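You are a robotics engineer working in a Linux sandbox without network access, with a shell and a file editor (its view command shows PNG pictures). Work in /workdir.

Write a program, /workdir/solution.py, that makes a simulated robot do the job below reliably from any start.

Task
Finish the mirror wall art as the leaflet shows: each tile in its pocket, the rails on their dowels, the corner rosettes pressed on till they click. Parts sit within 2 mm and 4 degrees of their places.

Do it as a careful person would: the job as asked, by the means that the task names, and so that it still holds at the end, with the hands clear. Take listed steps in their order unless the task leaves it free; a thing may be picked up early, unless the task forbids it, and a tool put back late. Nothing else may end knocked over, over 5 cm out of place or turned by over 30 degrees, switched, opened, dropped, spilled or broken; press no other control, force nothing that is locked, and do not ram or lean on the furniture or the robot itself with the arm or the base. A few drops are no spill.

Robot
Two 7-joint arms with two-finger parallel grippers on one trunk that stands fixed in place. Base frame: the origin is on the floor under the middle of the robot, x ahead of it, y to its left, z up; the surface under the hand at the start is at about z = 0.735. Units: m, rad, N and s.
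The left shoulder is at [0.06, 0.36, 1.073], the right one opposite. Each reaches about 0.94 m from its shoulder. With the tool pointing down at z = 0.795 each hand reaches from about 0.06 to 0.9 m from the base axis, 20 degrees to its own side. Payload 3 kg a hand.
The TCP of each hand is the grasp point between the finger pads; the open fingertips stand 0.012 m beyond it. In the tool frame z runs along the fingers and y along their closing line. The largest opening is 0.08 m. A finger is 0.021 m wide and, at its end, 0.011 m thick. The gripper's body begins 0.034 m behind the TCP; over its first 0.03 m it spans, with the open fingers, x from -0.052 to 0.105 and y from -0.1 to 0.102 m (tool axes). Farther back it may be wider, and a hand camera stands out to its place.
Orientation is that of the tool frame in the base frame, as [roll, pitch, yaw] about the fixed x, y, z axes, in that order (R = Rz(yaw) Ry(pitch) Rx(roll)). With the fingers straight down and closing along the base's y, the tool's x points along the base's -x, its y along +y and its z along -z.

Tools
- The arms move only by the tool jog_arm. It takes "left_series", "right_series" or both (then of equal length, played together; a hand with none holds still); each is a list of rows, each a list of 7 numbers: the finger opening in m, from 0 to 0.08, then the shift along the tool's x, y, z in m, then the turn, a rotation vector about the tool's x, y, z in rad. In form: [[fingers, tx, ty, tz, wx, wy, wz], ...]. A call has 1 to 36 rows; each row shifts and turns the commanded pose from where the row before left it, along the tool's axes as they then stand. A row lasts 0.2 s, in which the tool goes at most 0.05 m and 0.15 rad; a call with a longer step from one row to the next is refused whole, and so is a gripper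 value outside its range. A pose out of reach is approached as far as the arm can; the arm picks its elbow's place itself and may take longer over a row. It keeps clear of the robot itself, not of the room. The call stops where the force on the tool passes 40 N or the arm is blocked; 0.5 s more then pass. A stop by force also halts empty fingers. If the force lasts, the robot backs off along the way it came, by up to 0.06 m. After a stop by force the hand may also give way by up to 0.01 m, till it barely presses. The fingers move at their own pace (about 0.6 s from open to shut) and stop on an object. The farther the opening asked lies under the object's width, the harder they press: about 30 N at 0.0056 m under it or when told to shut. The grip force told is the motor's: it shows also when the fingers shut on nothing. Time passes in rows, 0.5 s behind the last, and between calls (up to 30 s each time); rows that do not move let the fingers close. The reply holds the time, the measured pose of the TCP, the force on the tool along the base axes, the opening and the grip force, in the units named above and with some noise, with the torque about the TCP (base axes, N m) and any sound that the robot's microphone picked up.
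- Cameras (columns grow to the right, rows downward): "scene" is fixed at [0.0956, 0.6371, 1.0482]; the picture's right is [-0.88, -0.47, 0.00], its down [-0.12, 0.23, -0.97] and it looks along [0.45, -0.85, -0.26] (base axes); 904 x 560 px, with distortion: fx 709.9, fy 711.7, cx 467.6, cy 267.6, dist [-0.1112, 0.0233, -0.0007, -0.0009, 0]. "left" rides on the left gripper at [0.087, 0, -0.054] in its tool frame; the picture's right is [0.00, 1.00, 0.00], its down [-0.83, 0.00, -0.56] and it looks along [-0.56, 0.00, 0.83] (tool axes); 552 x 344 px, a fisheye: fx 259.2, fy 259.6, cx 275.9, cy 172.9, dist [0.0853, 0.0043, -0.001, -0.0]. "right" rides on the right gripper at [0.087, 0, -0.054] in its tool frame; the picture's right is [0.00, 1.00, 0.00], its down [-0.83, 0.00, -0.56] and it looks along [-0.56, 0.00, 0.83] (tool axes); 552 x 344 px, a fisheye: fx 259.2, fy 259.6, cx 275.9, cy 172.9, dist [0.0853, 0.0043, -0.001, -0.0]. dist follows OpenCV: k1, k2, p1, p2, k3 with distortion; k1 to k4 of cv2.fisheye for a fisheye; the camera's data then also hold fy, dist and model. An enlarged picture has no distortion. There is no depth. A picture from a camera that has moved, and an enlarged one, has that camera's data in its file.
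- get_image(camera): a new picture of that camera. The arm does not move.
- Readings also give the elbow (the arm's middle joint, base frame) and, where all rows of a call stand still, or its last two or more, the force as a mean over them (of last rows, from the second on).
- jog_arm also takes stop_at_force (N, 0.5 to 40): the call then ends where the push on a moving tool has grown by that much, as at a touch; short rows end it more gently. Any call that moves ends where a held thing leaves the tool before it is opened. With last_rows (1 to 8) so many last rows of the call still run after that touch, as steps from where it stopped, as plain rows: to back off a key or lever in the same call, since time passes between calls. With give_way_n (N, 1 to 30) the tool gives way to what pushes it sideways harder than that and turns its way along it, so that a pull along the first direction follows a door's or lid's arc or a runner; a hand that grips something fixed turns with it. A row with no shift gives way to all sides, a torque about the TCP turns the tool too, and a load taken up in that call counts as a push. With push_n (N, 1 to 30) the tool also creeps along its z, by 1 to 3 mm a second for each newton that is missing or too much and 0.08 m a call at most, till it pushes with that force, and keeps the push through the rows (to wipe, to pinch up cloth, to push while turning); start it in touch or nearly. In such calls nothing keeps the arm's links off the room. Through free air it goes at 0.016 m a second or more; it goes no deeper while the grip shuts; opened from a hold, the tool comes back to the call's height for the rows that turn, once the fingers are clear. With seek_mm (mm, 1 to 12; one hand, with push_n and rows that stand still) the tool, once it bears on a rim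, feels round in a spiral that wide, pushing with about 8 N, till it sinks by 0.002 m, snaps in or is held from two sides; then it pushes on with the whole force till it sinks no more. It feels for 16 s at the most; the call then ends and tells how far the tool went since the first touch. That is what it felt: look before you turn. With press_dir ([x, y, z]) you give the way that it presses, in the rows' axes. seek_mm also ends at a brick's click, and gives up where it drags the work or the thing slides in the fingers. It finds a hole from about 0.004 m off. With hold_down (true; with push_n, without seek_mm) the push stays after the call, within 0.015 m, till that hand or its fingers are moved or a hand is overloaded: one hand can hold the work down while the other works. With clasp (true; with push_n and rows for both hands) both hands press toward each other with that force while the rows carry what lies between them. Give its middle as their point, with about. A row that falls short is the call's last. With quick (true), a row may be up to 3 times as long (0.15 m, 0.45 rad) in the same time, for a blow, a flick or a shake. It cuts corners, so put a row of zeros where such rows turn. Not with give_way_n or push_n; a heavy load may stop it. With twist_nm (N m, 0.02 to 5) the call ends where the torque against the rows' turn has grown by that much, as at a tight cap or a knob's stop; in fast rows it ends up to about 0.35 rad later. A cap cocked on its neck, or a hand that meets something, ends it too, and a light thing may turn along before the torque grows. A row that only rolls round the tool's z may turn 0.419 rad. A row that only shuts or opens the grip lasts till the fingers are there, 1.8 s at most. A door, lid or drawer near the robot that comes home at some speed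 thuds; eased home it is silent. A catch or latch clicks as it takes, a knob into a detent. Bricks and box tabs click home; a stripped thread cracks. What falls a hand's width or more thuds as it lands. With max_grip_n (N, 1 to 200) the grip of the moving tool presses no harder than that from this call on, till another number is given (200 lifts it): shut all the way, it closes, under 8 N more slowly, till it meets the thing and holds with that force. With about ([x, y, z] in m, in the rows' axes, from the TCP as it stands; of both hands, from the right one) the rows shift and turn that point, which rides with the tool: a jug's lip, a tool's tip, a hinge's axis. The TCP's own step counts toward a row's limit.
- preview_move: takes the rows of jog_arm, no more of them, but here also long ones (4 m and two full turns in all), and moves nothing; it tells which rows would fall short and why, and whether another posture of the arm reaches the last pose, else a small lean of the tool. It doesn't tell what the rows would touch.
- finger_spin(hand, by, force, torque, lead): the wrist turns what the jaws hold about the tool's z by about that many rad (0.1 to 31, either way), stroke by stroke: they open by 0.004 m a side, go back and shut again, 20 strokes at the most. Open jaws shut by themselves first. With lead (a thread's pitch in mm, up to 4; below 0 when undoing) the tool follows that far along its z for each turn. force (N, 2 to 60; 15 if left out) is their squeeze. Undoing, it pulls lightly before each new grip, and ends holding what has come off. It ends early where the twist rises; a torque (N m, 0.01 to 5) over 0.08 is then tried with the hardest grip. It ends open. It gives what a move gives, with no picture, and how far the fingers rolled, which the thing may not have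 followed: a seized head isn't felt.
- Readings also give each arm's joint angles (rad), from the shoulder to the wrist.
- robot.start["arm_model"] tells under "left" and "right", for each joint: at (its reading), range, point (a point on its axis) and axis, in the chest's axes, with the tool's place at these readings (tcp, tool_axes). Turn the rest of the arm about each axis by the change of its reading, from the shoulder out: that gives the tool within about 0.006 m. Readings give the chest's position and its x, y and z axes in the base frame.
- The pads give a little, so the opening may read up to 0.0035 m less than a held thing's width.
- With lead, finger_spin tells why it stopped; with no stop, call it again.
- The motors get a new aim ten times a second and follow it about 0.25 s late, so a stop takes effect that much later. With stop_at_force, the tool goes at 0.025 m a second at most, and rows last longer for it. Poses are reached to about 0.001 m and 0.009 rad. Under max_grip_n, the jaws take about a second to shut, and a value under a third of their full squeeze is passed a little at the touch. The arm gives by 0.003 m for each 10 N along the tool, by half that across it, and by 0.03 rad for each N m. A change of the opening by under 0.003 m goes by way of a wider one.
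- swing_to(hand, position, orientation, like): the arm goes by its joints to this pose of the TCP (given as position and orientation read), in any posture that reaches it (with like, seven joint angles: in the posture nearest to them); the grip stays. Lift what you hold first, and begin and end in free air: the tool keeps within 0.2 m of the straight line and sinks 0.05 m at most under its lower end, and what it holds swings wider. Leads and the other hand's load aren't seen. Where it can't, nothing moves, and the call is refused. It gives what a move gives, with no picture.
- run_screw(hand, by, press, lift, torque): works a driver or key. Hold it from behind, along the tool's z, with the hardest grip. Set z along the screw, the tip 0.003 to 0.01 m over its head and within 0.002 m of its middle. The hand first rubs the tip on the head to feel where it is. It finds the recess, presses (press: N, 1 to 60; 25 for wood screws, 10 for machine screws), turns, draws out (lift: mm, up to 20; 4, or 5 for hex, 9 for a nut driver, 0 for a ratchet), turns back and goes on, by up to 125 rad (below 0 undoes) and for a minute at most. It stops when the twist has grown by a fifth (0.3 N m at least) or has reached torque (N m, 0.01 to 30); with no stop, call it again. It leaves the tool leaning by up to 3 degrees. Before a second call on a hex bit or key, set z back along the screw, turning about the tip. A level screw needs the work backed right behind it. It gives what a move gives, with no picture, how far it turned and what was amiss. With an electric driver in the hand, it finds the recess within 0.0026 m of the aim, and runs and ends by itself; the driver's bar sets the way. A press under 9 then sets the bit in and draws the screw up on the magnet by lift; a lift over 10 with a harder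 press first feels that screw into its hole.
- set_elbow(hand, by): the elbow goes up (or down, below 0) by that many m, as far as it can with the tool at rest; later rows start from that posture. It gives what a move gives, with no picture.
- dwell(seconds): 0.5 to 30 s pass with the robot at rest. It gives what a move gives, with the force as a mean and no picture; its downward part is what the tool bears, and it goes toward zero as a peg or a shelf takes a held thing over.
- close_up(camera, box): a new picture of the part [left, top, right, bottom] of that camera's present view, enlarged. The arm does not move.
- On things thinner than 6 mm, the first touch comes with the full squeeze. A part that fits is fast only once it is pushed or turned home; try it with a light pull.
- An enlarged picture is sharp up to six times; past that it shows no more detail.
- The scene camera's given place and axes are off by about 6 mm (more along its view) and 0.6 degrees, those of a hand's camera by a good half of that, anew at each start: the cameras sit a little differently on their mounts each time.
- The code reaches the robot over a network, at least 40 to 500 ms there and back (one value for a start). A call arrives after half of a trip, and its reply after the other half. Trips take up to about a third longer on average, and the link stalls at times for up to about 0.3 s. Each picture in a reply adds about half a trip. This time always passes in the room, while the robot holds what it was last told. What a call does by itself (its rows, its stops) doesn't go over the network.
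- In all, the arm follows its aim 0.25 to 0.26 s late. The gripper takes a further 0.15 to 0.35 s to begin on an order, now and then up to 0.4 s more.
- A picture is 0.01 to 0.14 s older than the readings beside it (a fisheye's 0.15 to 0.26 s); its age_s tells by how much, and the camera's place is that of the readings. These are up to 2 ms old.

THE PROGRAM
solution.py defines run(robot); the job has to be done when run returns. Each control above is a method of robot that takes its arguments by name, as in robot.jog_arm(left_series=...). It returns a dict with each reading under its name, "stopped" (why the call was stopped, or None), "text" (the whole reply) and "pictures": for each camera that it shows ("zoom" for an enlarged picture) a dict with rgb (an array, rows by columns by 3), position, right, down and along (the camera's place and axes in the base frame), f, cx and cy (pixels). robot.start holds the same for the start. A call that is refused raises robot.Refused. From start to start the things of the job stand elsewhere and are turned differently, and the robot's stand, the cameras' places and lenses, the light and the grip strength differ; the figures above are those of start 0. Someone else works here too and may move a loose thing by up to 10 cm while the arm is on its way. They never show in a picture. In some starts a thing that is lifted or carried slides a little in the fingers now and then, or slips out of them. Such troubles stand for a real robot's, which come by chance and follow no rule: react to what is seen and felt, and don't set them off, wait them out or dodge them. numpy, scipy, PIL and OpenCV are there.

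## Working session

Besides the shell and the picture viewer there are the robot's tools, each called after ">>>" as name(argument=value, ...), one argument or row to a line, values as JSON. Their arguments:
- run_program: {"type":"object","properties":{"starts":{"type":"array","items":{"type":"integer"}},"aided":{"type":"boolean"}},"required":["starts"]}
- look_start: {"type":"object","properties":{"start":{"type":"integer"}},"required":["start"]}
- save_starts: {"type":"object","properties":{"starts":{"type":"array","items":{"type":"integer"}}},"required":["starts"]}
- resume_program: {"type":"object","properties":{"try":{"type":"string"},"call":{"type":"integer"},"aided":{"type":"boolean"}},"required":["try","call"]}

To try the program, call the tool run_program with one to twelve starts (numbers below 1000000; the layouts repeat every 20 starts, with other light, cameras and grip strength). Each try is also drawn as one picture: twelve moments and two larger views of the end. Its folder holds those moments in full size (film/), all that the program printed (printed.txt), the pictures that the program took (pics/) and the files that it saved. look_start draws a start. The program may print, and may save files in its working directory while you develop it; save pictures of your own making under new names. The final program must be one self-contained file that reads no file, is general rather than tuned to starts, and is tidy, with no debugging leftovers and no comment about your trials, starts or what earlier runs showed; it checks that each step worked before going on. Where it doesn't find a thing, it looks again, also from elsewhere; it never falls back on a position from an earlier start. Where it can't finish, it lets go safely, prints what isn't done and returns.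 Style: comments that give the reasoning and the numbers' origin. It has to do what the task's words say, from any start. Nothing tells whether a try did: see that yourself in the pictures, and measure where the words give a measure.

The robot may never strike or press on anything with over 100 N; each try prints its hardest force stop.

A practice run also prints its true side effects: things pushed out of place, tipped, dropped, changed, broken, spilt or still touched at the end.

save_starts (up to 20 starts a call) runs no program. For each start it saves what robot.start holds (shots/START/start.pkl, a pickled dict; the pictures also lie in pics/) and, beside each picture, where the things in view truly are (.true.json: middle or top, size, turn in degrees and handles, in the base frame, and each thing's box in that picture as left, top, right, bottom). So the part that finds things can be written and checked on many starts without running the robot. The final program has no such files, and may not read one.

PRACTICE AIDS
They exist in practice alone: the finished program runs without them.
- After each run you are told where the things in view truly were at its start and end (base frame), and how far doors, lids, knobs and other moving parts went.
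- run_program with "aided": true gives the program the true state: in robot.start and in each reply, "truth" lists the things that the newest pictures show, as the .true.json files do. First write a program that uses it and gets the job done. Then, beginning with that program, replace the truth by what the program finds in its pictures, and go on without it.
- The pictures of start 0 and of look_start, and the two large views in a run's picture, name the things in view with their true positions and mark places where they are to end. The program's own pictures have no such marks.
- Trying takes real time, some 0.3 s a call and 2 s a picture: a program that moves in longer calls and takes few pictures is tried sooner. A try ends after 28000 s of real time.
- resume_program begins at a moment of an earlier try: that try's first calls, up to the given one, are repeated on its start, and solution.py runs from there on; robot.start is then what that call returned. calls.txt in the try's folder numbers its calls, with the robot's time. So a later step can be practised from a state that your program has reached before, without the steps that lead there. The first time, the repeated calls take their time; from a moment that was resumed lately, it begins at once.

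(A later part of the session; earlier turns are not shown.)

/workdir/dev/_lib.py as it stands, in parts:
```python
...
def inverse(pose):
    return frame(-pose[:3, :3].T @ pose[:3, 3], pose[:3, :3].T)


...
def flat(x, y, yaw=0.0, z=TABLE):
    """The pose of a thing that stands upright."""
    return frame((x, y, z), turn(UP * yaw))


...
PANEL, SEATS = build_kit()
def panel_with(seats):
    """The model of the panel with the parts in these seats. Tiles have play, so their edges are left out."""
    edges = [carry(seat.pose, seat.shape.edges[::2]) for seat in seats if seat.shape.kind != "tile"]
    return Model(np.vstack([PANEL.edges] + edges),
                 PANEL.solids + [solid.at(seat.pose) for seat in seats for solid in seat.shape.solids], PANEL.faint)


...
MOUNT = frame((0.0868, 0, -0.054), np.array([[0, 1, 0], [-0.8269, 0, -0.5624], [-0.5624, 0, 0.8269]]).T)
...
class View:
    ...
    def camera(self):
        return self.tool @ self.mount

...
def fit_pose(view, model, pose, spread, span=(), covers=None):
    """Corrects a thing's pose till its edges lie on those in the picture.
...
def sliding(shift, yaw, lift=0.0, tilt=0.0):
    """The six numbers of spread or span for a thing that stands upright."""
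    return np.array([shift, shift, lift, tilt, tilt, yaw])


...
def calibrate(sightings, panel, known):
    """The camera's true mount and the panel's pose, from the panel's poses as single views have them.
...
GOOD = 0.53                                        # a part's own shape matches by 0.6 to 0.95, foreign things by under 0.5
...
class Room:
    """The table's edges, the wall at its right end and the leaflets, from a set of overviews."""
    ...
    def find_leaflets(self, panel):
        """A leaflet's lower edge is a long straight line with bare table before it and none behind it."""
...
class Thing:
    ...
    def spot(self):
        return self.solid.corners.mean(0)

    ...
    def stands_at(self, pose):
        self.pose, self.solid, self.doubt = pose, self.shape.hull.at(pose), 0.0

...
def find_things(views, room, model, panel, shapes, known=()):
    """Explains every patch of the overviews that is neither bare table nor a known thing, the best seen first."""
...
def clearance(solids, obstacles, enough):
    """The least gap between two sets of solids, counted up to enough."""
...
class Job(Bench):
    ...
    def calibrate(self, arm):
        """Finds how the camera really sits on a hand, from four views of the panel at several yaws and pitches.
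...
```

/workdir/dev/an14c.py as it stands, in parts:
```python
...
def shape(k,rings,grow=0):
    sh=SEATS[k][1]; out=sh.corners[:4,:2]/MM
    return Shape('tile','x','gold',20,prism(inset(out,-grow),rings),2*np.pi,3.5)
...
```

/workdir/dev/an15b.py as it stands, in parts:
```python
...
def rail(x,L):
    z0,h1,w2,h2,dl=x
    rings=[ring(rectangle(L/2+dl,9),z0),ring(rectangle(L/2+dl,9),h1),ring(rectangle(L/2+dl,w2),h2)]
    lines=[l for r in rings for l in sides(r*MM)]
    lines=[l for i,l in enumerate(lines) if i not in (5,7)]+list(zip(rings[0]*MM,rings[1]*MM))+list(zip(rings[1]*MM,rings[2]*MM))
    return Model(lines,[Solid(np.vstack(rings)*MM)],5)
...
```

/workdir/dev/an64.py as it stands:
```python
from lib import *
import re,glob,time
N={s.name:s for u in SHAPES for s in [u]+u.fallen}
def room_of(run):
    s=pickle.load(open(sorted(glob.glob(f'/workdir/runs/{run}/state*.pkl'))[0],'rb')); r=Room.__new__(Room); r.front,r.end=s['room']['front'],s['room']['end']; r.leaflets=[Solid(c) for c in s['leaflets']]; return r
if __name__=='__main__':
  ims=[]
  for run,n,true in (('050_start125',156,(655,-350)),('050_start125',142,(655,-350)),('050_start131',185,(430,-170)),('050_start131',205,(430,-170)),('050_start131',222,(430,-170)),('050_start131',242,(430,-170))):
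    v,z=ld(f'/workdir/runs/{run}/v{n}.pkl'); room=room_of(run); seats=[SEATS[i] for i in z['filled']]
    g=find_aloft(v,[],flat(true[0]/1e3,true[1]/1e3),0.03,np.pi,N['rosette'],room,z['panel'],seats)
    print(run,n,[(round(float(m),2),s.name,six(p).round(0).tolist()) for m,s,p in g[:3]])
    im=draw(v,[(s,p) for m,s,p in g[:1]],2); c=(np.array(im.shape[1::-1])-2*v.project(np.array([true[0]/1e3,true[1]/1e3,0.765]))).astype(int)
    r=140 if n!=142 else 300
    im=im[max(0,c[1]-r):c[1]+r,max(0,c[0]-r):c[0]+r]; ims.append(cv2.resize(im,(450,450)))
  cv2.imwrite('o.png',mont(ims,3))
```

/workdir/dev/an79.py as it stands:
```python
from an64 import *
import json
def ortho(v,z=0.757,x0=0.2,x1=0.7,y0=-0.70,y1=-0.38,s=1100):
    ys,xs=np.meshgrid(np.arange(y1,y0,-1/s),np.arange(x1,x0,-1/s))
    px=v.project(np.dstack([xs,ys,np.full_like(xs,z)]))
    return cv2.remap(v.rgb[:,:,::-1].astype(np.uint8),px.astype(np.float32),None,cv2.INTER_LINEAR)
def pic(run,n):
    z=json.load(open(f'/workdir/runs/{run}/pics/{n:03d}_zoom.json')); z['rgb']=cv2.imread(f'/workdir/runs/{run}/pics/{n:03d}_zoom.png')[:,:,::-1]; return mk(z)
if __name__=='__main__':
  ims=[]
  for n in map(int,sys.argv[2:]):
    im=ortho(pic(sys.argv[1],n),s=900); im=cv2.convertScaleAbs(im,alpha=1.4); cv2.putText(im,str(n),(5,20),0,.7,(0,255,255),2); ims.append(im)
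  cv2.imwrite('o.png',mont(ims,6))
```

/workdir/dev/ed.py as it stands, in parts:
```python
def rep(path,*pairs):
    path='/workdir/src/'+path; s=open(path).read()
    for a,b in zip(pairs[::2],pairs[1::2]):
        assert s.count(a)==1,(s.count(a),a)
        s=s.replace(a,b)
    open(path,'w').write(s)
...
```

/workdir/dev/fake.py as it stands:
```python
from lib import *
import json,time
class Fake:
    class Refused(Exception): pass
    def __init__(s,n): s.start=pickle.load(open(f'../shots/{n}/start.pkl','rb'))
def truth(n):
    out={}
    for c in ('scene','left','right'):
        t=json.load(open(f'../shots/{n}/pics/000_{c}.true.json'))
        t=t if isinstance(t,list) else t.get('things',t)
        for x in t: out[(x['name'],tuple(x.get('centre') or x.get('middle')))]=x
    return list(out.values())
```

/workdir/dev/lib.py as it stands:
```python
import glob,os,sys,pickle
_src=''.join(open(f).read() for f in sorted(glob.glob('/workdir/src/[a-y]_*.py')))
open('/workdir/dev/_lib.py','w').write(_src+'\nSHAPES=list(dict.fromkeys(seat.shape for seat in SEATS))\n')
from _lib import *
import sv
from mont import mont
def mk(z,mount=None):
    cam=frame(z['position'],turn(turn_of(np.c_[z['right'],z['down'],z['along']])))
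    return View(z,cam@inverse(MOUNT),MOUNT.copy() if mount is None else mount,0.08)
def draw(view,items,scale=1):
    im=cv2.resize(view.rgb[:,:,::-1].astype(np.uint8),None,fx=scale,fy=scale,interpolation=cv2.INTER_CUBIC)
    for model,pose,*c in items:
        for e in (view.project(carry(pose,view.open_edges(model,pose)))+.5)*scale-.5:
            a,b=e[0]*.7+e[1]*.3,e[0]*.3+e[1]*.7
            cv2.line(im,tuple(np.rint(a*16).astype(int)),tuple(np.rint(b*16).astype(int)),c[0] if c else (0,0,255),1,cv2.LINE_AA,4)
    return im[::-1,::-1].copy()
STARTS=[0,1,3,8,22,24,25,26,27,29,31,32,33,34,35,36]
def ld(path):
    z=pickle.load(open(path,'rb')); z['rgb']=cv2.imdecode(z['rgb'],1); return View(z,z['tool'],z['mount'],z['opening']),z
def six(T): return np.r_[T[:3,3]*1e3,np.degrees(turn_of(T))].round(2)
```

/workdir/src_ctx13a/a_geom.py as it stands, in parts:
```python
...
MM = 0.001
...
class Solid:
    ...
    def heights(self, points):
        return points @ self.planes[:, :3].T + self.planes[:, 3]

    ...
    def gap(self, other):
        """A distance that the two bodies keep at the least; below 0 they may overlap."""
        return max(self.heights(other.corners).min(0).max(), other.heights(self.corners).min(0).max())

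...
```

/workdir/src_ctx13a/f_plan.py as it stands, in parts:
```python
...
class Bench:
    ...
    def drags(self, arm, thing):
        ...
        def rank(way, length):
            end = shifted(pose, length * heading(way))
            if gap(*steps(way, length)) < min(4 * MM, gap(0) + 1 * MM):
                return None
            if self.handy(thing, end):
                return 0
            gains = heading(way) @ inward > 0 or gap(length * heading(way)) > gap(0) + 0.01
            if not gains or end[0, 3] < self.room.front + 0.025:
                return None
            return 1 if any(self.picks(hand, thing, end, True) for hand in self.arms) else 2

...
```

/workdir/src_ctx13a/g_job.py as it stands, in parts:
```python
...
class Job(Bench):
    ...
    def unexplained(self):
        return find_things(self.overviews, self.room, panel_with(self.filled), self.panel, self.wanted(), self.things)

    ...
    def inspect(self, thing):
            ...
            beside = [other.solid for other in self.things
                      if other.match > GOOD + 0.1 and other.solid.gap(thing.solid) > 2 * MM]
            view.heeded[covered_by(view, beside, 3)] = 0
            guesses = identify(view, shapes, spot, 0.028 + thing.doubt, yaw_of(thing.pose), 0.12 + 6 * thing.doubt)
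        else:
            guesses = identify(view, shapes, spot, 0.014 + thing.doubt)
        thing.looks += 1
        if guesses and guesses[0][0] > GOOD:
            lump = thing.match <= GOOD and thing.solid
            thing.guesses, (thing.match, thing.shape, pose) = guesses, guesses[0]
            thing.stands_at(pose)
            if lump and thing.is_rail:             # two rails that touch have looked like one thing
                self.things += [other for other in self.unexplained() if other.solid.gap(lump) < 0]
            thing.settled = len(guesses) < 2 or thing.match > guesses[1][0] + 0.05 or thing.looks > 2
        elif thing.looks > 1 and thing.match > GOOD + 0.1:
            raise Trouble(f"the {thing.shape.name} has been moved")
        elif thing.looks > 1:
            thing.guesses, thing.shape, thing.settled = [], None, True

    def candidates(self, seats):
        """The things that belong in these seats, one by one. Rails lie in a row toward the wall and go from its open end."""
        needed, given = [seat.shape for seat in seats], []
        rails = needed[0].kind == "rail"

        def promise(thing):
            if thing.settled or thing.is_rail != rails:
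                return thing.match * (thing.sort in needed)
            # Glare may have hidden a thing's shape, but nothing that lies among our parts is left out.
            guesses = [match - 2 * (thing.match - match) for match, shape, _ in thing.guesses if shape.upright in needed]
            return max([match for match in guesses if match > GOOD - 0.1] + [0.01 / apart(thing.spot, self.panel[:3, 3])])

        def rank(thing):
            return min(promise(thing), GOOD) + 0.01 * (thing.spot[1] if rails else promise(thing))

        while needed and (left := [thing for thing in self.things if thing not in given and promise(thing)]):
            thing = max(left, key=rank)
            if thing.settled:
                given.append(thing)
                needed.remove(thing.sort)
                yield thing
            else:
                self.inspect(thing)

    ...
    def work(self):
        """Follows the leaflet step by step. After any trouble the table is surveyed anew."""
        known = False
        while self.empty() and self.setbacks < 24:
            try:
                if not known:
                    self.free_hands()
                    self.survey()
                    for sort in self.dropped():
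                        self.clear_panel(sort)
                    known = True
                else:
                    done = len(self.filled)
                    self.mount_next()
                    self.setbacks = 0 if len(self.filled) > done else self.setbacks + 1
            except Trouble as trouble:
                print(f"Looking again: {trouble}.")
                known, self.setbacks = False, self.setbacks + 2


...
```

View /workdir/dev/o.png

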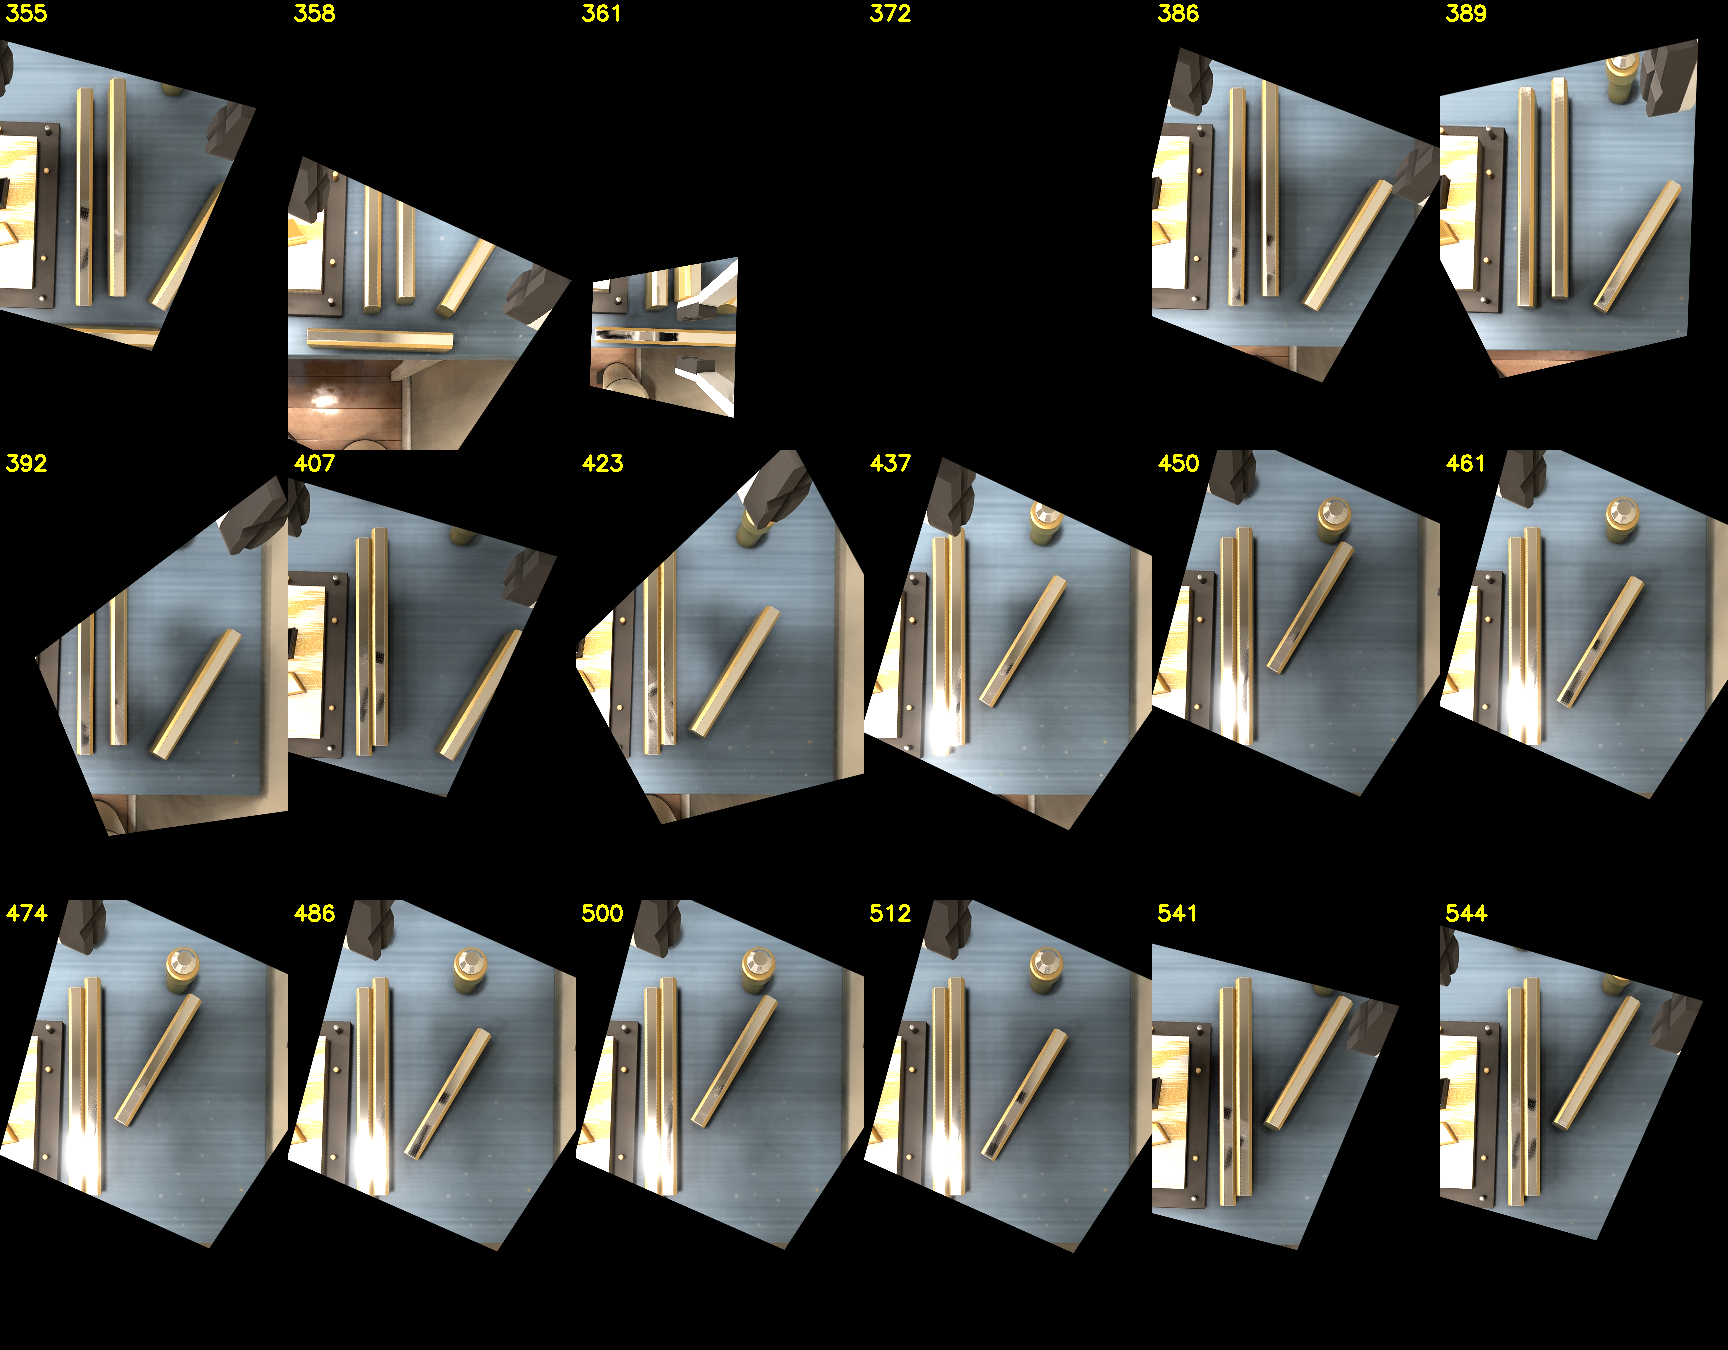

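```bash
cd /workdir; sed -n 150,296p src/d_survey.py; sed -n 150,251p src/c_vision.py
```

```text
class Thing:
    """Something loose. Its shape is a guess until a close look has settled it; None is no part of ours."""

    def __init__(self, guesses, solid=None):
        self.guesses, self.settled, self.looks, self.moves, self.doubt = guesses, False, 0, 0, 0.0
        self.match, self.shape, self.pose = guesses[0] if guesses else (0.0, None, None)
        self.solid = solid or self.shape.hull.at(self.pose)

    @property
    def spot(self):
        return self.solid.corners.mean(0)

    @property
    def is_rail(self):
        return self.shape is not None and self.shape.kind == "rail"

    @property
    def sort(self):
        """The shape that it has when it stands upright."""
        return self.shape and self.shape.upright

    @property
    def fallen(self):
        return self.shape is not self.sort

    @property
    def aloft(self):
        """Whether it lies on something else than the table."""
        return self.pose[2, 3] > TABLE + 3 * MM

    def stands_at(self, pose):
        self.pose, self.solid, self.doubt = pose, self.shape.hull.at(pose), 0.0

    def moved_to(self, pose, doubt):
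        """It is sure to be there within the doubt, maybe another way up, but needs a new look."""
        poses = {shape: pose @ self.shape.fall @ inverse(shape.fall) for shape in [self.sort, *self.sort.fallen]}
        self.shape, pose = max(poses.items(), key=lambda item: item[1][2, 2])
        self.stands_at(pose)
        self.settled, self.looks, self.doubt, self.match = False, 0, doubt, 1.0
        self.guesses, self.moves = [(1.0, self.shape, pose)], self.moves + 1


def colour_odds(view, shape, pose):
    """What the colour takes off a match. The mirror tops may show anything, so it counts only mildly."""
    logs, corners = view.logs, carry(pose, shape.corners)
    inner = silhouette(view, corners)
    around = silhouette(view, corners.mean(0) + 1.8 * (corners - corners.mean(0))) & ~inner
    if inner.sum() < 20 or around.sum() < 20 or np.median(view.rgb[inner, 1]) > 220:      # glare has no colour
        return 0.0
    off = logs[inner] - np.median(logs[around], 0)
    gold = np.clip((-np.percentile(off[:, 2] - off[:, 0], 10) - 0.45) / 0.2, 0, 1)
    dark = np.clip((-np.percentile(off.mean(1), 35) - 0.1) / 0.4, 0, 1)
    return {"gold": 0.15 * (1 - gold), "black": 0.15 * gold + 0.08 * (1 - dark),
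            "silver": 0.15 * gold + 0.08 * dark}[shape.colour]


def identify(view, shapes, spot, radius, yaw=0.0, swing=np.pi, props=()):
    """The likeliest shapes and poses of the thing near a spot, as (match, shape, pose)."""
    found = []
    for _, group in itertools.groupby(shapes, lambda shape: (shape.kind, shape.upright is shape)):
        for match, shape, pose in search(view, list(group), spot, radius, yaw, swing, props):
            # A short rail's edges fit a long rail as well, but a long one's fit a short rail only by two thirds.
            # So, too, the farther a part is turned over, the plainer it looks and the more things it fits.
            longer = 0.1 * (shape.upright.name == "long rail")
            plainer = (0.02 if shape.kind == "tile" else 0.1) * (1 - shape.fall[2, 2])
            odds = -plainer / 2 if props else longer - plainer - colour_odds(view, shape, pose)
            found.append((match + odds, shape, pose))
    return sorted(found, key=lambda item: -item[0])


def find_aloft(view, others, pose, radius, swing, sort, room, panel, seats):
    """Guesses at a part of this sort that lies on the panel, or leans on it, near a pose.

    The search passes over what could be mistaken for it: the other solids, the streaks in the panel's
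    face, and the edges of the panel and of the parts in their seats, the tiles' only if it is a tile.
    """
    lines = [carry(seat.pose, seat.shape.edges) for seat in seats if seat.shape.kind != "tile" or sort.kind == "tile"]
    model = Model(np.vstack([PANEL.edges, *lines]), panel_with(seats).solids)
    width = int(3 * MM * view.f / np.linalg.norm(view.camera[:3, 3] - panel[:3, 3])) + 1
    view.heeded[:], view.faint = room.free_of(view, view.fingers() + others, width), PANEL.faint
    for line in view.project(carry(panel, view.open_edges(model, panel))):
        cv2.line(view.heeded, *np.rint(line).astype(int), 0, width)
    props = [solid.at(panel) for solid in model.solids]
    return [(match, shape, found) for match, shape, found
            in identify(view, [sort, *sort.fallen], pose[:3, 3], radius, yaw_of(pose), swing, props)
            if match > GOOD - 0.15 and found[2, 3] > TABLE + 3 * MM]


def find_things(views, room, model, panel, shapes, known=()):
    """Explains every patch of the overviews that is neither bare table nor a known thing, the best seen first."""
    patches = []
    for view in views:
        spots = view.on_level(np.indices(view.rgb.shape[1::-1]).T, TABLE)
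        free = in_sight(view) & room.free_of(view, [solid.at(panel) for solid in model.solids], 3)
        mask = ndimage.binary_fill_holes(free & ~bare_table(view, room.level, free))
        mask = cv2.morphologyEx(mask.astype(np.uint8), cv2.MORPH_OPEN, np.ones((5, 5)))
        labels, count = ndimage.label(mask)
        cut = ndimage.binary_dilation(~in_sight(view), iterations=3, border_value=1)
        for label in range(1, count + 1):
            patch = labels == label
            slant = apart(spots[patch].mean(0), view.camera[:3, 3])
            patches.append((slant + (patch & cut).any(), view, patch, ~room.has(room.bare, spots)))
    things = list(known)
    for _, view, patch, covered in sorted(patches, key=lambda item: item[0]):
        pixel = ((view.camera[2, 3] - TABLE) / view.f / MM) ** 2           # its area on the table, in square mm
        for _ in range(4):
            for thing in things:
                if view.inside(view.project(thing.spot), -150):
                    outline = silhouette(view, thing.solid.corners)
                    patch = patch & (cv2.dilate(outline.astype(np.uint8), np.ones((9, 9))) == 0)
            labels, count = ndimage.label(cv2.morphologyEx(patch.astype(np.uint8), cv2.MORPH_OPEN, np.ones((7, 7))))
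            if not count:
                break
            largest = labels == np.bincount(labels[labels > 0]).argmax()
            if largest.sum() * pixel < 250:        # under half the least tile
                break
            thing = explain(view, largest, shapes)
            if thing.match > GOOD or (largest & covered).sum() * pixel > 100:
                things.append(thing)
            else:                                  # the halo of a glare: other views show the bare table there
                patch = patch & ~largest
    return things[len(known):]


def explain(view, patch, shapes):
    """The thing that makes a patch of pixels, or the best part of it."""
    points = view.on_level(np.argwhere(patch)[:, ::-1], TABLE + 10 * MM)
    middle, (_, axes) = points.mean(0), np.linalg.eigh(np.cov(points[:, :2].T))
    width, length = np.ptp(points[:, :2] @ axes, axis=0)
    rails = [shape for shape in shapes if shape.kind == "rail"]
    if length > 0.12 and rails:
        extra = max(0.0, width - 0.03)             # two rails may have run together
        guesses = identify(view, rails, middle, 12 * MM + extra / 2, np.arctan2(*axes[::-1, 1]), 0.06 + extra / length)
    else:
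        radius = min(10 * MM + max(0.0, length - 0.07) / 2, 0.04)
        guesses = identify(view, [shape for shape in shapes if shape.kind != "rail"], middle, radius)

    def overlap(shape, pose):
        outline = silhouette(view, carry(pose, shape.corners))
        return (outline & patch).sum() / (outline | patch).sum()

    # The other kit's parts match some edges of ours, but not their whole outline.
    guesses = sorted([(match - 0.5 * max(0.0, 0.75 - overlap(shape, pose)), shape, pose)
                      for match, shape, pose in guesses], key=lambda item: -item[0])
    return Thing(guesses, None if guesses and guesses[0][0] > GOOD else column(points, TABLE, TABLE + TALLEST))


def let_down(shape, pose, props):
    """The pose in which a part comes to rest on the props, if it is let down here and may tilt along its length."""
    place, pitches = flat(*pose[:2, 3], yaw_of(pose), 0), np.linspace(-0.3, 0.3, 61)
    foot = np.outer(np.linspace(-0.8, 0.8, 41), (shape.radius, 0, 0))
    tops = [np.where(prop.heights(carry(place, foot) + UP * prop.corners[:, 2].mean()).max(1) < 4 * MM,
                     prop.box[1][2], TABLE) for prop in props]
    heights = (np.max(tops, 0) + np.outer(pitches, foot[:, 0])).max(1)
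    best = (heights + MM * np.abs(pitches)).argmin()
    return place @ nudge((0, 0, heights[best], 0, pitches[best], 0))


def fit_aloft(view, shape, pose, props):
    """The pose and match of a part that rests on the props somewhere along the line of sight."""
    ray, swing = view.camera[:3, 3] - pose[:3, 3], (0.06 if shape.kind == "rail" else 0.3) * bool(shape.period)
    fits = []
    for z in (9 * MM, 21 * MM, 31 * MM):           # the heights of the panel's ledge, of its face and of the parts on it
        fit = shifted(pose, ray / ray[2] * (TABLE + z - pose[2, 3]))
        for span in (8 * MM, 3 * MM):
            fit, match = fit_pose(view, shape, let_down(shape, fit, props),
                                  sliding(4 * MM, swing, 1 * MM, 0.02), sliding(span, swing))
        fits.append((fit, match))
    return max(fits, key=lambda fit: fit[1])


def calibrate(sightings, panel, known):
    """The camera's true mount and the panel's pose, from the panel's poses as single views have them.

    A known panel stays where it is. Also returns the error that is left, in pixels.
    """
    marks = PANEL.edges[::12, 0]

    def unpack(numbers):
        return MOUNT @ nudge(numbers[:6]), panel @ flat(*numbers[6:] * (not known), z=0)

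    def errors(numbers):
        true_mount, true_panel = unpack(numbers)
        wrong = [numbers / np.repeat([4 * MM, 0.01, 1.0], 3)]      # how far off each may be
        for view, pose in sightings:
            seen = view.project(carry(pose, marks))
            predicted = view.pixels(carry(inverse(view.tool @ true_mount) @ true_panel, marks))
            wrong.append((predicted - seen)[view.inside(seen)].ravel())
        return np.concatenate(wrong)

    result = least_squares(errors, np.zeros(9), x_scale=MM)
    return *unpack(result.x), float(np.sqrt(np.mean(result.fun[9:] ** 2)))


def search(view, shapes, spot, radius, yaw, swing, props):
    """Tries each shape at each place and turn near a spot; returns (match, shape, pose), the best first.

    The picture is laid flat at the height of the shapes' shoulder, where a part's outline is the same
    wherever it stands. Each cell of that map tells how strong an edge it holds in each of 12 directions.
    The part lies on the table, or else on the props.
    """
    floor = TABLE + bool(props) * 25 * MM          # between the panel's face and the tiles' tops
    cell, fine, level = (1 if radius < 0.1 else 2) * MM, 3, floor + 0.85 * shapes[0].height
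    steps = int(radius / cell)
    half = steps + int((max(shape.radius for shape in shapes) + 2 * shapes[0].height) / cell)
    axis = (np.arange(fine * (2 * half + 1)) - fine * half - fine // 2) * cell / fine
    x, y = np.meshgrid(spot[0] + axis, spot[1] + axis)
    pixels = view.project(np.stack([x, y, np.full_like(x, level)], -1))
    laid, eye = sample(view.tone, pixels, cv2.INTER_CUBIC), view.camera[:3, 3]
    pixel = np.linalg.norm(eye - [*spot[:2], level]) / view.f / (cell / fine)
    dx, dy = (cv2.Sobel(laid, cv2.CV_32F, *order, scale=max(pixel, 0.7) / 8) for order in ((1, 0), (0, 1)))
    cos2, sin2 = (cv2.GaussianBlur(part.sum(2), (0, 0), 1.2) for part in (dx * dx - dy * dy, 2 * dx * dy))
    sharp = strength(np.hypot(cos2, sin2) ** 0.5, max(shapes[0].faint, view.faint)) * sample(view.heeded, pixels)
    angle = np.arctan2(sin2, cos2) / 2
    maps = np.array([cv2.resize(sharp * np.exp(-16 * np.sin(angle - k * np.pi / 12) ** 2), (2 * half + 1,) * 2,
                                interpolation=cv2.INTER_AREA) for k in range(12)], np.float32)
    windows = np.lib.stride_tricks.sliding_window_view(maps, (2 * steps + 1,) * 2, axis=(1, 2))
    # Among the panel's many lines, the right place of a round part may be only the tenth best.
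    found, count = [], 14 if props and shapes[0].kind == "rosette" else 1
    for shape in shapes:
        reach = min(swing, shape.period / 2)
        yaws = yaw + np.linspace(-reach, reach, 1 + int(2 * reach * shape.radius / (2 * cell)))
        axes, lever = turn(yaws[:, None] * UP), np.array([*spot[:2], floor]) - eye
        hidden = np.any([solid.hides(-lever @ axes, shape.edges.mean(1)) for solid in shape.solids], 0)
        ends = np.einsum("yij,epj->yepi", axes, shape.edges) + lever
        ends = ends[..., :2] * (level - eye[2]) / ends[..., 2:] - lever[:2]
        along = ends[:, :, 1] - ends[:, :, 0]
        directions = np.rint(np.arctan2(along[..., 0], -along[..., 1]) * 12 / np.pi).astype(int) % 12
        cells = (np.rint(ends.mean(2) / cell).astype(int) + half - steps).clip(0, 2 * (half - steps))
        scores = np.array([windows[directions[k, seen], cells[k, seen, 1], cells[k, seen, 0]].mean(0)
                           for k, seen in enumerate(~hidden)])
        best = scores.max(0)
        peaks = np.argwhere(best == ndimage.maximum_filter(best, 9))
        for row, column in peaks[np.argsort(-best[tuple(peaks.T)])[:count]]:
            place = spot[:2] + (np.array([column, row]) - steps) * cell
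            found.append((best[row, column], shape, flat(*place, yaws[scores[:, row, column].argmax()], floor)))
    refined = []
    for _, shape, pose in sorted(found, key=lambda item: -item[0])[:5 * count]:
        swing = 2.5 * MM / shape.radius if shape.period else 0
        tilt = 0.05 * (shape.period > shape.upright.period == 0)      # a round part on its side rests at various slants
        pose, match = (fit_aloft(view, shape, pose, props) if props else
                       fit_pose(view, shape, pose, sliding(3 * MM, 2 * swing, 0.3 * MM, tilt), sliding(2 * MM, swing)))
        if shape.kind == "rail" and not props:     # its long edges outvote the ends, so these get a search of their own
            slid = fit_pose(view, shape.ends, pose, 5 * MM * np.eye(6)[0], 9 * MM * np.eye(6)[0])[0]
            pose, match = max((pose, match), fit_pose(view, shape, slid, sliding(0.5 * MM, 0.002)), key=lambda fit: fit[1])
        refined.append((match, shape, pose))
    return sorted(refined, key=lambda item: -item[0])
```

```bash
cd /workdir/dev; cat > an80.py <<'E'
from an79 import *
from fake import *
R='059_start216'
def rebuild(R,first,cal,survey,filled,panel):
    sight=[]
    for n in cal:
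        v=pic(R,n); v.mount=MOUNT; p,m=fit_pose(v,PANEL,panel,sliding(0.01,0.05,0.01,0.02),sliding(0.015,0.03,0.016)); sight.append((v,p))
    mount,panel,err=calibrate(sight,panel,False); print('cal',err,six(panel),six(inverse(MOUNT)@mount))
    return mount,panel
def P(n,mount):
    v=pic(R,n); v.mount=mount; return v
def show(things):
    for t in things:
        if t.spot[1]<-0.4: print('  ',t.shape and t.shape.name,round(t.match,2),t.spot[:2].round(3),t.pose is not None and six(t.pose)[[0,1,5]],'rail',t.is_rail,'doubt',t.doubt,(t.solid.box[0][:2]*1e3).round(),(t.solid.box[1][:2]*1e3).round(),[(round(m,2),s.name) for m,s,_ in t.guesses[:3]])
if __name__=='__main__':
    mount,panel=rebuild(R,None,(24,28,31,35),None,None,flat(0.466,-0.294,np.radians(-91.6)))
    pickle.dump((mount,panel),open('x216.pkl','wb'))
    for ns,k in (((4,6,9,11,14,16),0),((206,209,211,213,215,217),5),((522,524,526,528,530,533),10)):
        views=[P(n,mount) for n in ns]; print([v.camera[:3,3].round(2).tolist() for v in views])
        room=Room(views); room.find_leaflets(panel)
        things=find_things(views,room,panel_with(SEATS[:k]),panel,list(dict.fromkeys(s.shape for s in SEATS[k:])),[])
        print(room.front,room.end); show(things)
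E
time python an80.py
```

```text
cal 0.14757032588208263 [ 466.63 -293.81  735.     -0.     -0.    -91.77] [-1.68  1.13 -0.26  0.11  0.21 -0.24]
[[0.52, -0.41, 1.16], [0.52, -0.16, 1.16], [0.52, 0.14, 1.16], [0.38, 0.14, 1.16], [0.38, -0.16, 1.16], [0.38, -0.41, 1.16]]
0.3122500000000002 -0.6872500000000059
   short rail 0.86 [ 0.326 -0.482] [ 325.63 -481.87   88.38] rail True doubt 0.0 [ 314. -564.] [ 337. -400.] [(np.float64(0.86), 'short rail'), (np.float64(0.7), 'long rail')]
   long rail 0.74 [ 0.493 -0.512] [ 493.   -512.03 -179.58] rail True doubt 0.0 [ 371. -522.] [ 615. -502.] [(np.float64(0.74), 'long rail'), (np.float64(0.53), 'short rail')]
   long rail 0.75 [ 0.482 -0.475] [ 482.06 -474.56  179.95] rail True doubt 0.0 [ 361. -484.] [ 604. -465.] [(np.float64(0.75), 'long rail'), (np.float64(0.6), 'short rail')]
   rosette 0.85 [ 0.677 -0.471] [ 677.14 -471.31    0.  ] rail False doubt 0.0 [ 659. -489.] [ 695. -453.] [(np.float64(0.85), 'rosette'), (np.float64(0.43), 'silver tile 53 x 30'), (np.float64(0.42), 'gold tile 47 x 20')]
   short rail 0.9 [ 0.429 -0.6  ] [ 428.77 -600.14  148.95] rail True doubt 0.0 [ 354. -650.] [ 503. -550.] [(np.float64(0.9), 'short rail'), (np.float64(0.69), 'long rail')]
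   rosette 0.82 [ 0.623 -0.58 ] [ 623.48 -579.9    -0.  ] rail False doubt 0.0 [ 605. -598.] [ 641. -562.] [(np.float64(0.82), 'rosette'), (np.float64(0.49), 'gold tile 58 x 24'), (np.float64(0.46), 'gold tile 47 x 20')]
[[0.5, -0.42, 1.16], [0.49, -0.18, 1.16], [0.49, 0.13, 1.16], [0.36, 0.13, 1.16], [0.36, -0.17, 1.16], [0.36, -0.43, 1.16]]
0.3122500000000002 -0.6872500000000059
   short rail 0.91 [ 0.325 -0.482] [ 325.38 -482.21   88.42] rail True doubt 0.0 [ 314. -564.] [ 337. -400.] [(np.float64(0.91), 'short rail'), (np.float64(0.72), 'long rail')]
   short rail 0.64 [ 0.454 -0.512] [ 453.5  -512.49 -179.6 ] rail True doubt 0.0 [ 372. -522.] [ 535. -503.] [(np.float64(0.64), 'short rail'), (np.float64(0.59), 'long rail')]
   long rail 0.77 [ 0.482 -0.475] [ 481.91 -474.9   179.9 ] rail True doubt 0.0 [ 360. -484.] [ 603. -466.] [(np.float64(0.77), 'long rail'), (np.float64(0.66), 'short rail')]
   silver tile 57 x 20 0.54 [ 0.583 -0.513] [ 5.8263e+02 -5.1300e+02  3.0000e-02] rail False doubt 0.0 [ 555. -523.] [ 613. -503.] [(np.float64(0.54), 'silver tile 57 x 20'), (np.float64(0.33), 'black tile 40 x 20'), (np.float64(0.31), 'gold tile 58 x 24')]
   short rail 0.95 [ 0.429 -0.6  ] [ 428.6  -600.33  148.95] rail True doubt 0.0 [ 354. -650.] [ 503. -551.] [(np.float64(0.95), 'short rail'), (np.float64(0.62), 'long rail')]
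   rosette 0.85 [ 0.677 -0.471] [ 677.02 -471.45   -0.  ] rail False doubt 0.0 [ 659. -489.] [ 695. -453.] [(np.float64(0.85), 'rosette'), (np.float64(0.38), 'gold tile 58 x 24'), (np.float64(0.34), 'silver tile 45 x 24')]
   rosette 0.81 [ 0.623 -0.58 ] [ 623.34 -580.15   -0.  ] rail False doubt 0.0 [ 605. -598.] [ 641. -562.] [(np.float64(0.81), 'rosette'), (np.float64(0.52), 'gold tile 58 x 24'), (np.float64(0.32), 'silver tile 45 x 24')]
   silver tile 57 x 20 0.32 [ 0.548 -0.515] [ 536.72 -512.5     0.63] rail False doubt 0.0 [ 541. -525.] [ 554. -500.] [(np.float64(0.32), 'silver tile 57 x 20'), (np.float64(0.25), 'black tile 40 x 20'), (np.float64(0.25), 'gold tile 58 x 24')]
[[0.42, -0.52, 1.02], [0.52, -0.43, 1.16], [0.52, -0.18, 1.16], [0.52, 0.12, 1.16], [0.38, 0.12, 1.16], [0.38, -0.18, 1.16]]
0.3122500000000002 -0.6872500000000059
   short rail 0.92 [ 0.521 -0.555] [ 521.07 -555.16  150.19] rail True doubt 0.0 [ 446. -603.] [ 596. -507.] [(np.float64(0.92), 'short rail'), (np.float64(0.8), 'long rail')]
   rosette 0.86 [ 0.624 -0.581] [ 623.53 -580.77    0.  ] rail False doubt 0.0 [ 606. -599.] [ 642. -563.] [(np.float64(0.86), 'rosette')]
   rosette 0.86 [ 0.677 -0.471] [ 677.04 -471.33    0.  ] rail False doubt 0.0 [ 659. -489.] [ 695. -453.] [(np.float64(0.86), 'rosette')]
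   long rail 0.83 [ 0.494 -0.482] [ 493.66 -482.2  -179.49] rail True doubt 0.0 [ 372. -492.] [ 615. -472.] [(np.float64(0.83), 'long rail'), (np.float64(0.76), 'short rail')]
   long rail 0.93 [ 0.493 -0.464] [ 493.3  -464.42 -179.5 ] rail True doubt 0.0 [ 372. -474.] [ 615. -454.] [(np.float64(0.93), 'long rail'), (np.float64(0.82), 'short rail')]
real	0m47.174s
user	0m48.238s
sys	0m1.816s
```

```bash
cd /workdir/dev; cat > _e.py <<'E'
from ed import *
rep('g_job.py','''            lump = thing.match <= GOOD and thing.solid
            thing.guesses, (thing.match, thing.shape, pose) = guesses, guesses[0]
            thing.stands_at(pose)
            if lump and thing.is_rail:             # two rails that touch have looked like one thing
                self.things += [other for other in self.unexplained() if other.solid.gap(lump) < 0]
''','''            lumps = [thing.solid] * int(thing.match <= GOOD)
            thing.guesses, (thing.match, thing.shape, pose) = guesses, guesses[0]
            thing.stands_at(pose)
            if thing.is_rail:
                self.sort_out(thing, lumps)
''',
'''    def candidates(self, seats):''','''    def sort_out(self, rail, lumps):
        """From afar, two rails that touch may have looked like one lump, and one rail like several things.
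        Now that a rail is known, those patches of the overviews are explained anew."""
        pieces = [thing for thing in self.things if thing is not rail and not thing.settled and
                  rail.solid.heights(np.array([*thing.spot[:2], rail.spot[2]])).max() < 0]
        self.things = [thing for thing in self.things if thing not in pieces]
        lumps = lumps + [piece.solid for piece in pieces]
        if lumps:
            self.things += [thing for thing in self.unexplained() if clearance([thing.solid], lumps, 0) < 0]

    def candidates(self, seats):''',
'''                    self.setbacks = 0 if len(self.filled) > done else self.setbacks + 1
''','''                    self.setbacks = 0 if len(self.filled) > done else self.setbacks + 1
                    # A part that is moved again and again may be hemmed in by something that is not there.
                    known = all(thing.moves < 4 for thing in self.things)
''',
'''self.setbacks < 24''','''self.setbacks < 32''')
rep('f_plan.py','''min(4 * MM, gap(0) + 1 * MM):''','''np.clip(gap(0) + 1 * MM, 1 * MM, 4 * MM):''')
E
python _e.py; sed -n 60,152p ../src/a_geom.py; cat xbase.py xstop.py; cat st2.py
```

```text
def shifted(pose, by):
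    return frame(pose[:3, 3] + by, pose[:3, :3])


def wrap(angle):
    return (angle + np.pi) % (2 * np.pi) - np.pi


def heading(angle):
    return np.array([np.cos(angle), np.sin(angle), 0.0])


def apart(a, b):
    """Distance between two points, seen from above."""
    return float(np.hypot(a[0] - b[0], a[1] - b[1]))


def ring(outline, z):
    return np.c_[outline, np.full(len(outline), z)]


def rectangle(half_x, half_y):
    return np.array([[-half_x, -half_y], [half_x, -half_y], [half_x, half_y], [-half_x, half_y]])


def circle(radius, count=24):
    angles = np.arange(count) * 2 * np.pi / count
    return radius * np.c_[np.cos(angles), np.sin(angles)]


def inset(outline, by):
    """A counter-clockwise convex outline with each side moved inward."""
    ahead = np.roll(outline, -1, 0) - outline
    after = ahead[:, ::-1] * [-1, 1] / np.linalg.norm(ahead, axis=1)[:, None]
    before = np.roll(after, 1, 0)
    return outline + by * (before + after) / (1 + (before * after).sum(1))[:, None]


def sides(points):
    return list(zip(points, np.roll(points, -1, 0)))


def chop(lines, length):
    """Cuts lines into short pieces; the picture is asked about each piece on its own."""
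    pieces = []
    for a, b in lines:
        points = np.linspace(a, b, max(1, round(np.linalg.norm(b - a) / length)) + 1)
        pieces += zip(points[:-1], points[1:])
    return np.array(pieces)


class Solid:
    """A convex body, kept as its corners and its planes (outward normal, offset)."""

    def __init__(self, corners, planes=None):
        self.corners = np.asarray(corners, float)
        self.planes = np.unique(ConvexHull(self.corners).equations.round(7), axis=0) if planes is None else planes
        self.box = self.corners.min(0), self.corners.max(0)

    def at(self, pose):
        return Solid(carry(pose, self.corners), self.planes @ inverse(pose))

    def heights(self, points):
        return points @ self.planes[:, :3].T + self.planes[:, 3]

    def bends_at(self, point):
        """Whether a point of the surface lies on an edge."""
        return np.ptp(self.planes[np.abs(self.heights(point)) < 1e-6, :3], axis=0).max() > 0.01

    def gap(self, other):
        """A distance that the two bodies keep at the least; below 0 they may overlap."""
        return max(self.heights(other.corners).min(0).max(), other.heights(self.corners).min(0).max())

    def hides(self, eye, points, skin=0.15 * MM):
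        """Which of the points the body covers. The skin keeps its own front edges in sight."""
        start, end = self.heights(points) + skin, self.heights(eye)[..., None, :] + skin
        share = start / np.where(start == end, 1e-12, start - end)
        enters = np.where(start > 0, np.where(end < 0, share, np.inf), 0).max(-1)
        leaves = np.where(end > 0, np.where(start < 0, share, -np.inf), 1).min(-1)
        return enters < leaves


def block(xs, ys, zs):
    return Solid(np.array(list(itertools.product(xs, ys, zs))))


def column(points, bottom, top):
    """The upright solid that stands on the outline of these points."""
    outline = points[ConvexHull(points[:, :2]).vertices, :2]
    return Solid(np.vstack([ring(outline, bottom), ring(outline, top)]))



import pickle
def log(*a):
    with open('log.txt','a') as f: print(*[np.round(x,2).tolist() if isinstance(x,np.ndarray) else (round(float(x),3) if isinstance(x,(float,np.floating)) else x) for x in a],file=f)
def six(T): return np.r_[T[:3,3]*1e3,np.degrees(turn_of(T))]
def keep(name,view,**k):
    pickle.dump(dict(rgb=cv2.imencode('.png',view.rgb.astype(np.uint8))[1],f=view.f,cx=view.centre[0]+.5,cy=view.centre[1]+.5,tool=view.tool,mount=view.mount,opening=view.opening,**k),open(name+'.pkl','wb'))
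def things_of(r):
    T=r['truth']; return T if isinstance(T,list) else T['things']
def tname(t):
    if 'tile' in t['name']: return f"{t['name'].split()[0]} tile {t['size'][0]*1e3:.0f} x {t['size'][1]*1e3:.0f}"
    if 'rail' in t['name']: return t['name'].split()[0]+' rail'
    return 'rosette' if 'rosette' in t['name'] else t['name']
def setup(robot):
    L,R=Arm(robot,'left'),Arm(robot,'right'); T=things_of(robot.start)
    t=[t for t in T if 'panel' in t['name']][0]; P=flat(*t['centre'][:2],np.radians(t['yaw']))
    L.move(hand_pose([*L.position[:2],1.12],0),hand_pose([0.40,0.45,1.2],0))
    S=[]
    for yaw,pitch,d in [(0,0.55,0.3),(1.57,0.1,0.26),(0,0.1,0.22),(-1.3,0.45,0.26)]:
        R.move(camera_pose(P[:3,3]+[0,0,.02],d,yaw,pitch),rest=4); v=R.look(carry(P,ring(rectangle(.135,.1),.02)))
        p,m=fit_pose(v,PANEL,P,sliding(.01,.05,.01,.02),sliding(.015,.03,.016)); S.append((v,p)); log('cal',m,v.f)
    R.mount,P,res=calibrate(S); log('res',res,six(P))
    return L,R,T,P
_wrap('clear_panel'); _wrap('take_over'); _wrap('grasp',False,lambda j,r,arm,*a:log('  grasped',arm,arm.opening,arm.reply['left_ft_force'],arm.reply['right_ft_force']))
_fa=find_aloft
def find_aloft(view,*a,**k):
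    g=_fa(view,*a,**k); log('  aloft',view,[(round(float(m),2),s.name,six(p)) for m,s,p in g[:2]]); return g
_sv=Job.survey; _BAD=[0,0]
def survey(self):
    if len(self.filled)>_BAD[1]: _BAD[:]=[0,len(self.filled)]
    _BAD[0]+=1
    if _BAD[0]>4: self.setbacks=99; raise Trouble('dev stop')
    _sv(self)
Job.survey=survey
from lib import *
import lib,glob
def rundir(n): return sorted(glob.glob(f'/workdir/runs/02[789]_start{n}'))[-1]
def state(n): return pickle.load(open(rundir(n)+'/state.pkl','rb'))
def plan(z,scale=480,title=''):
    im=np.full((int(.95*scale),int(1.3*scale),3),255,np.uint8)
    def px(p): p=np.atleast_2d(p); return np.rint(np.c_[(0.55-p[:,1])*scale,(1.05-p[:,0])*scale]).astype(np.int32)
    un=lambda a:np.unpackbits(a)[:PLAN.shape[0]*PLAN.shape[1]].reshape(PLAN.shape[:2])>0
    for m,c in ((z['room']['bare'],(235,235,235)),(z['room']['inland'],(255,230,200))):
        q=px(PLAN[un(m)]).clip(0,[im.shape[1]-1,im.shape[0]-1]); im[q[:,1],q[:,0]]=c
    for l in z['leaflets']: cv2.polylines(im,[cv2.convexHull(px(l))],True,(0,0,255),1)
    cv2.polylines(im,[px(carry(z['panel'],ring(rectangle(.149,.109),0)))],True,(0,0,0),1)
    cv2.line(im,*map(tuple,px([[0,z['room']['end']],[1.1,z['room']['end']]])),(0,0,0),2)
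    cv2.line(im,*map(tuple,px([[z['room']['front'],-1],[z['room']['front'],1]])),(0,0,0),1)
    for g,c,settled,looks,m,name,pose in z['things']:
        cv2.polylines(im,[cv2.convexHull(px(c))],True,(0,140,0) if settled and name else (200,0,200),1)
    cv2.putText(im,title,(5,20),0,.7,(0,0,0),2)
    return im
if __name__=='__main__':
    ns=[int(a) for a in sys.argv[1:]]
    ims=[plan(state(n),title=str(n)) for n in ns]
    cv2.imwrite('o.png',np.vstack([np.hstack(ims[k:k+3]) for k in range(0,len(ims),3)]))
```

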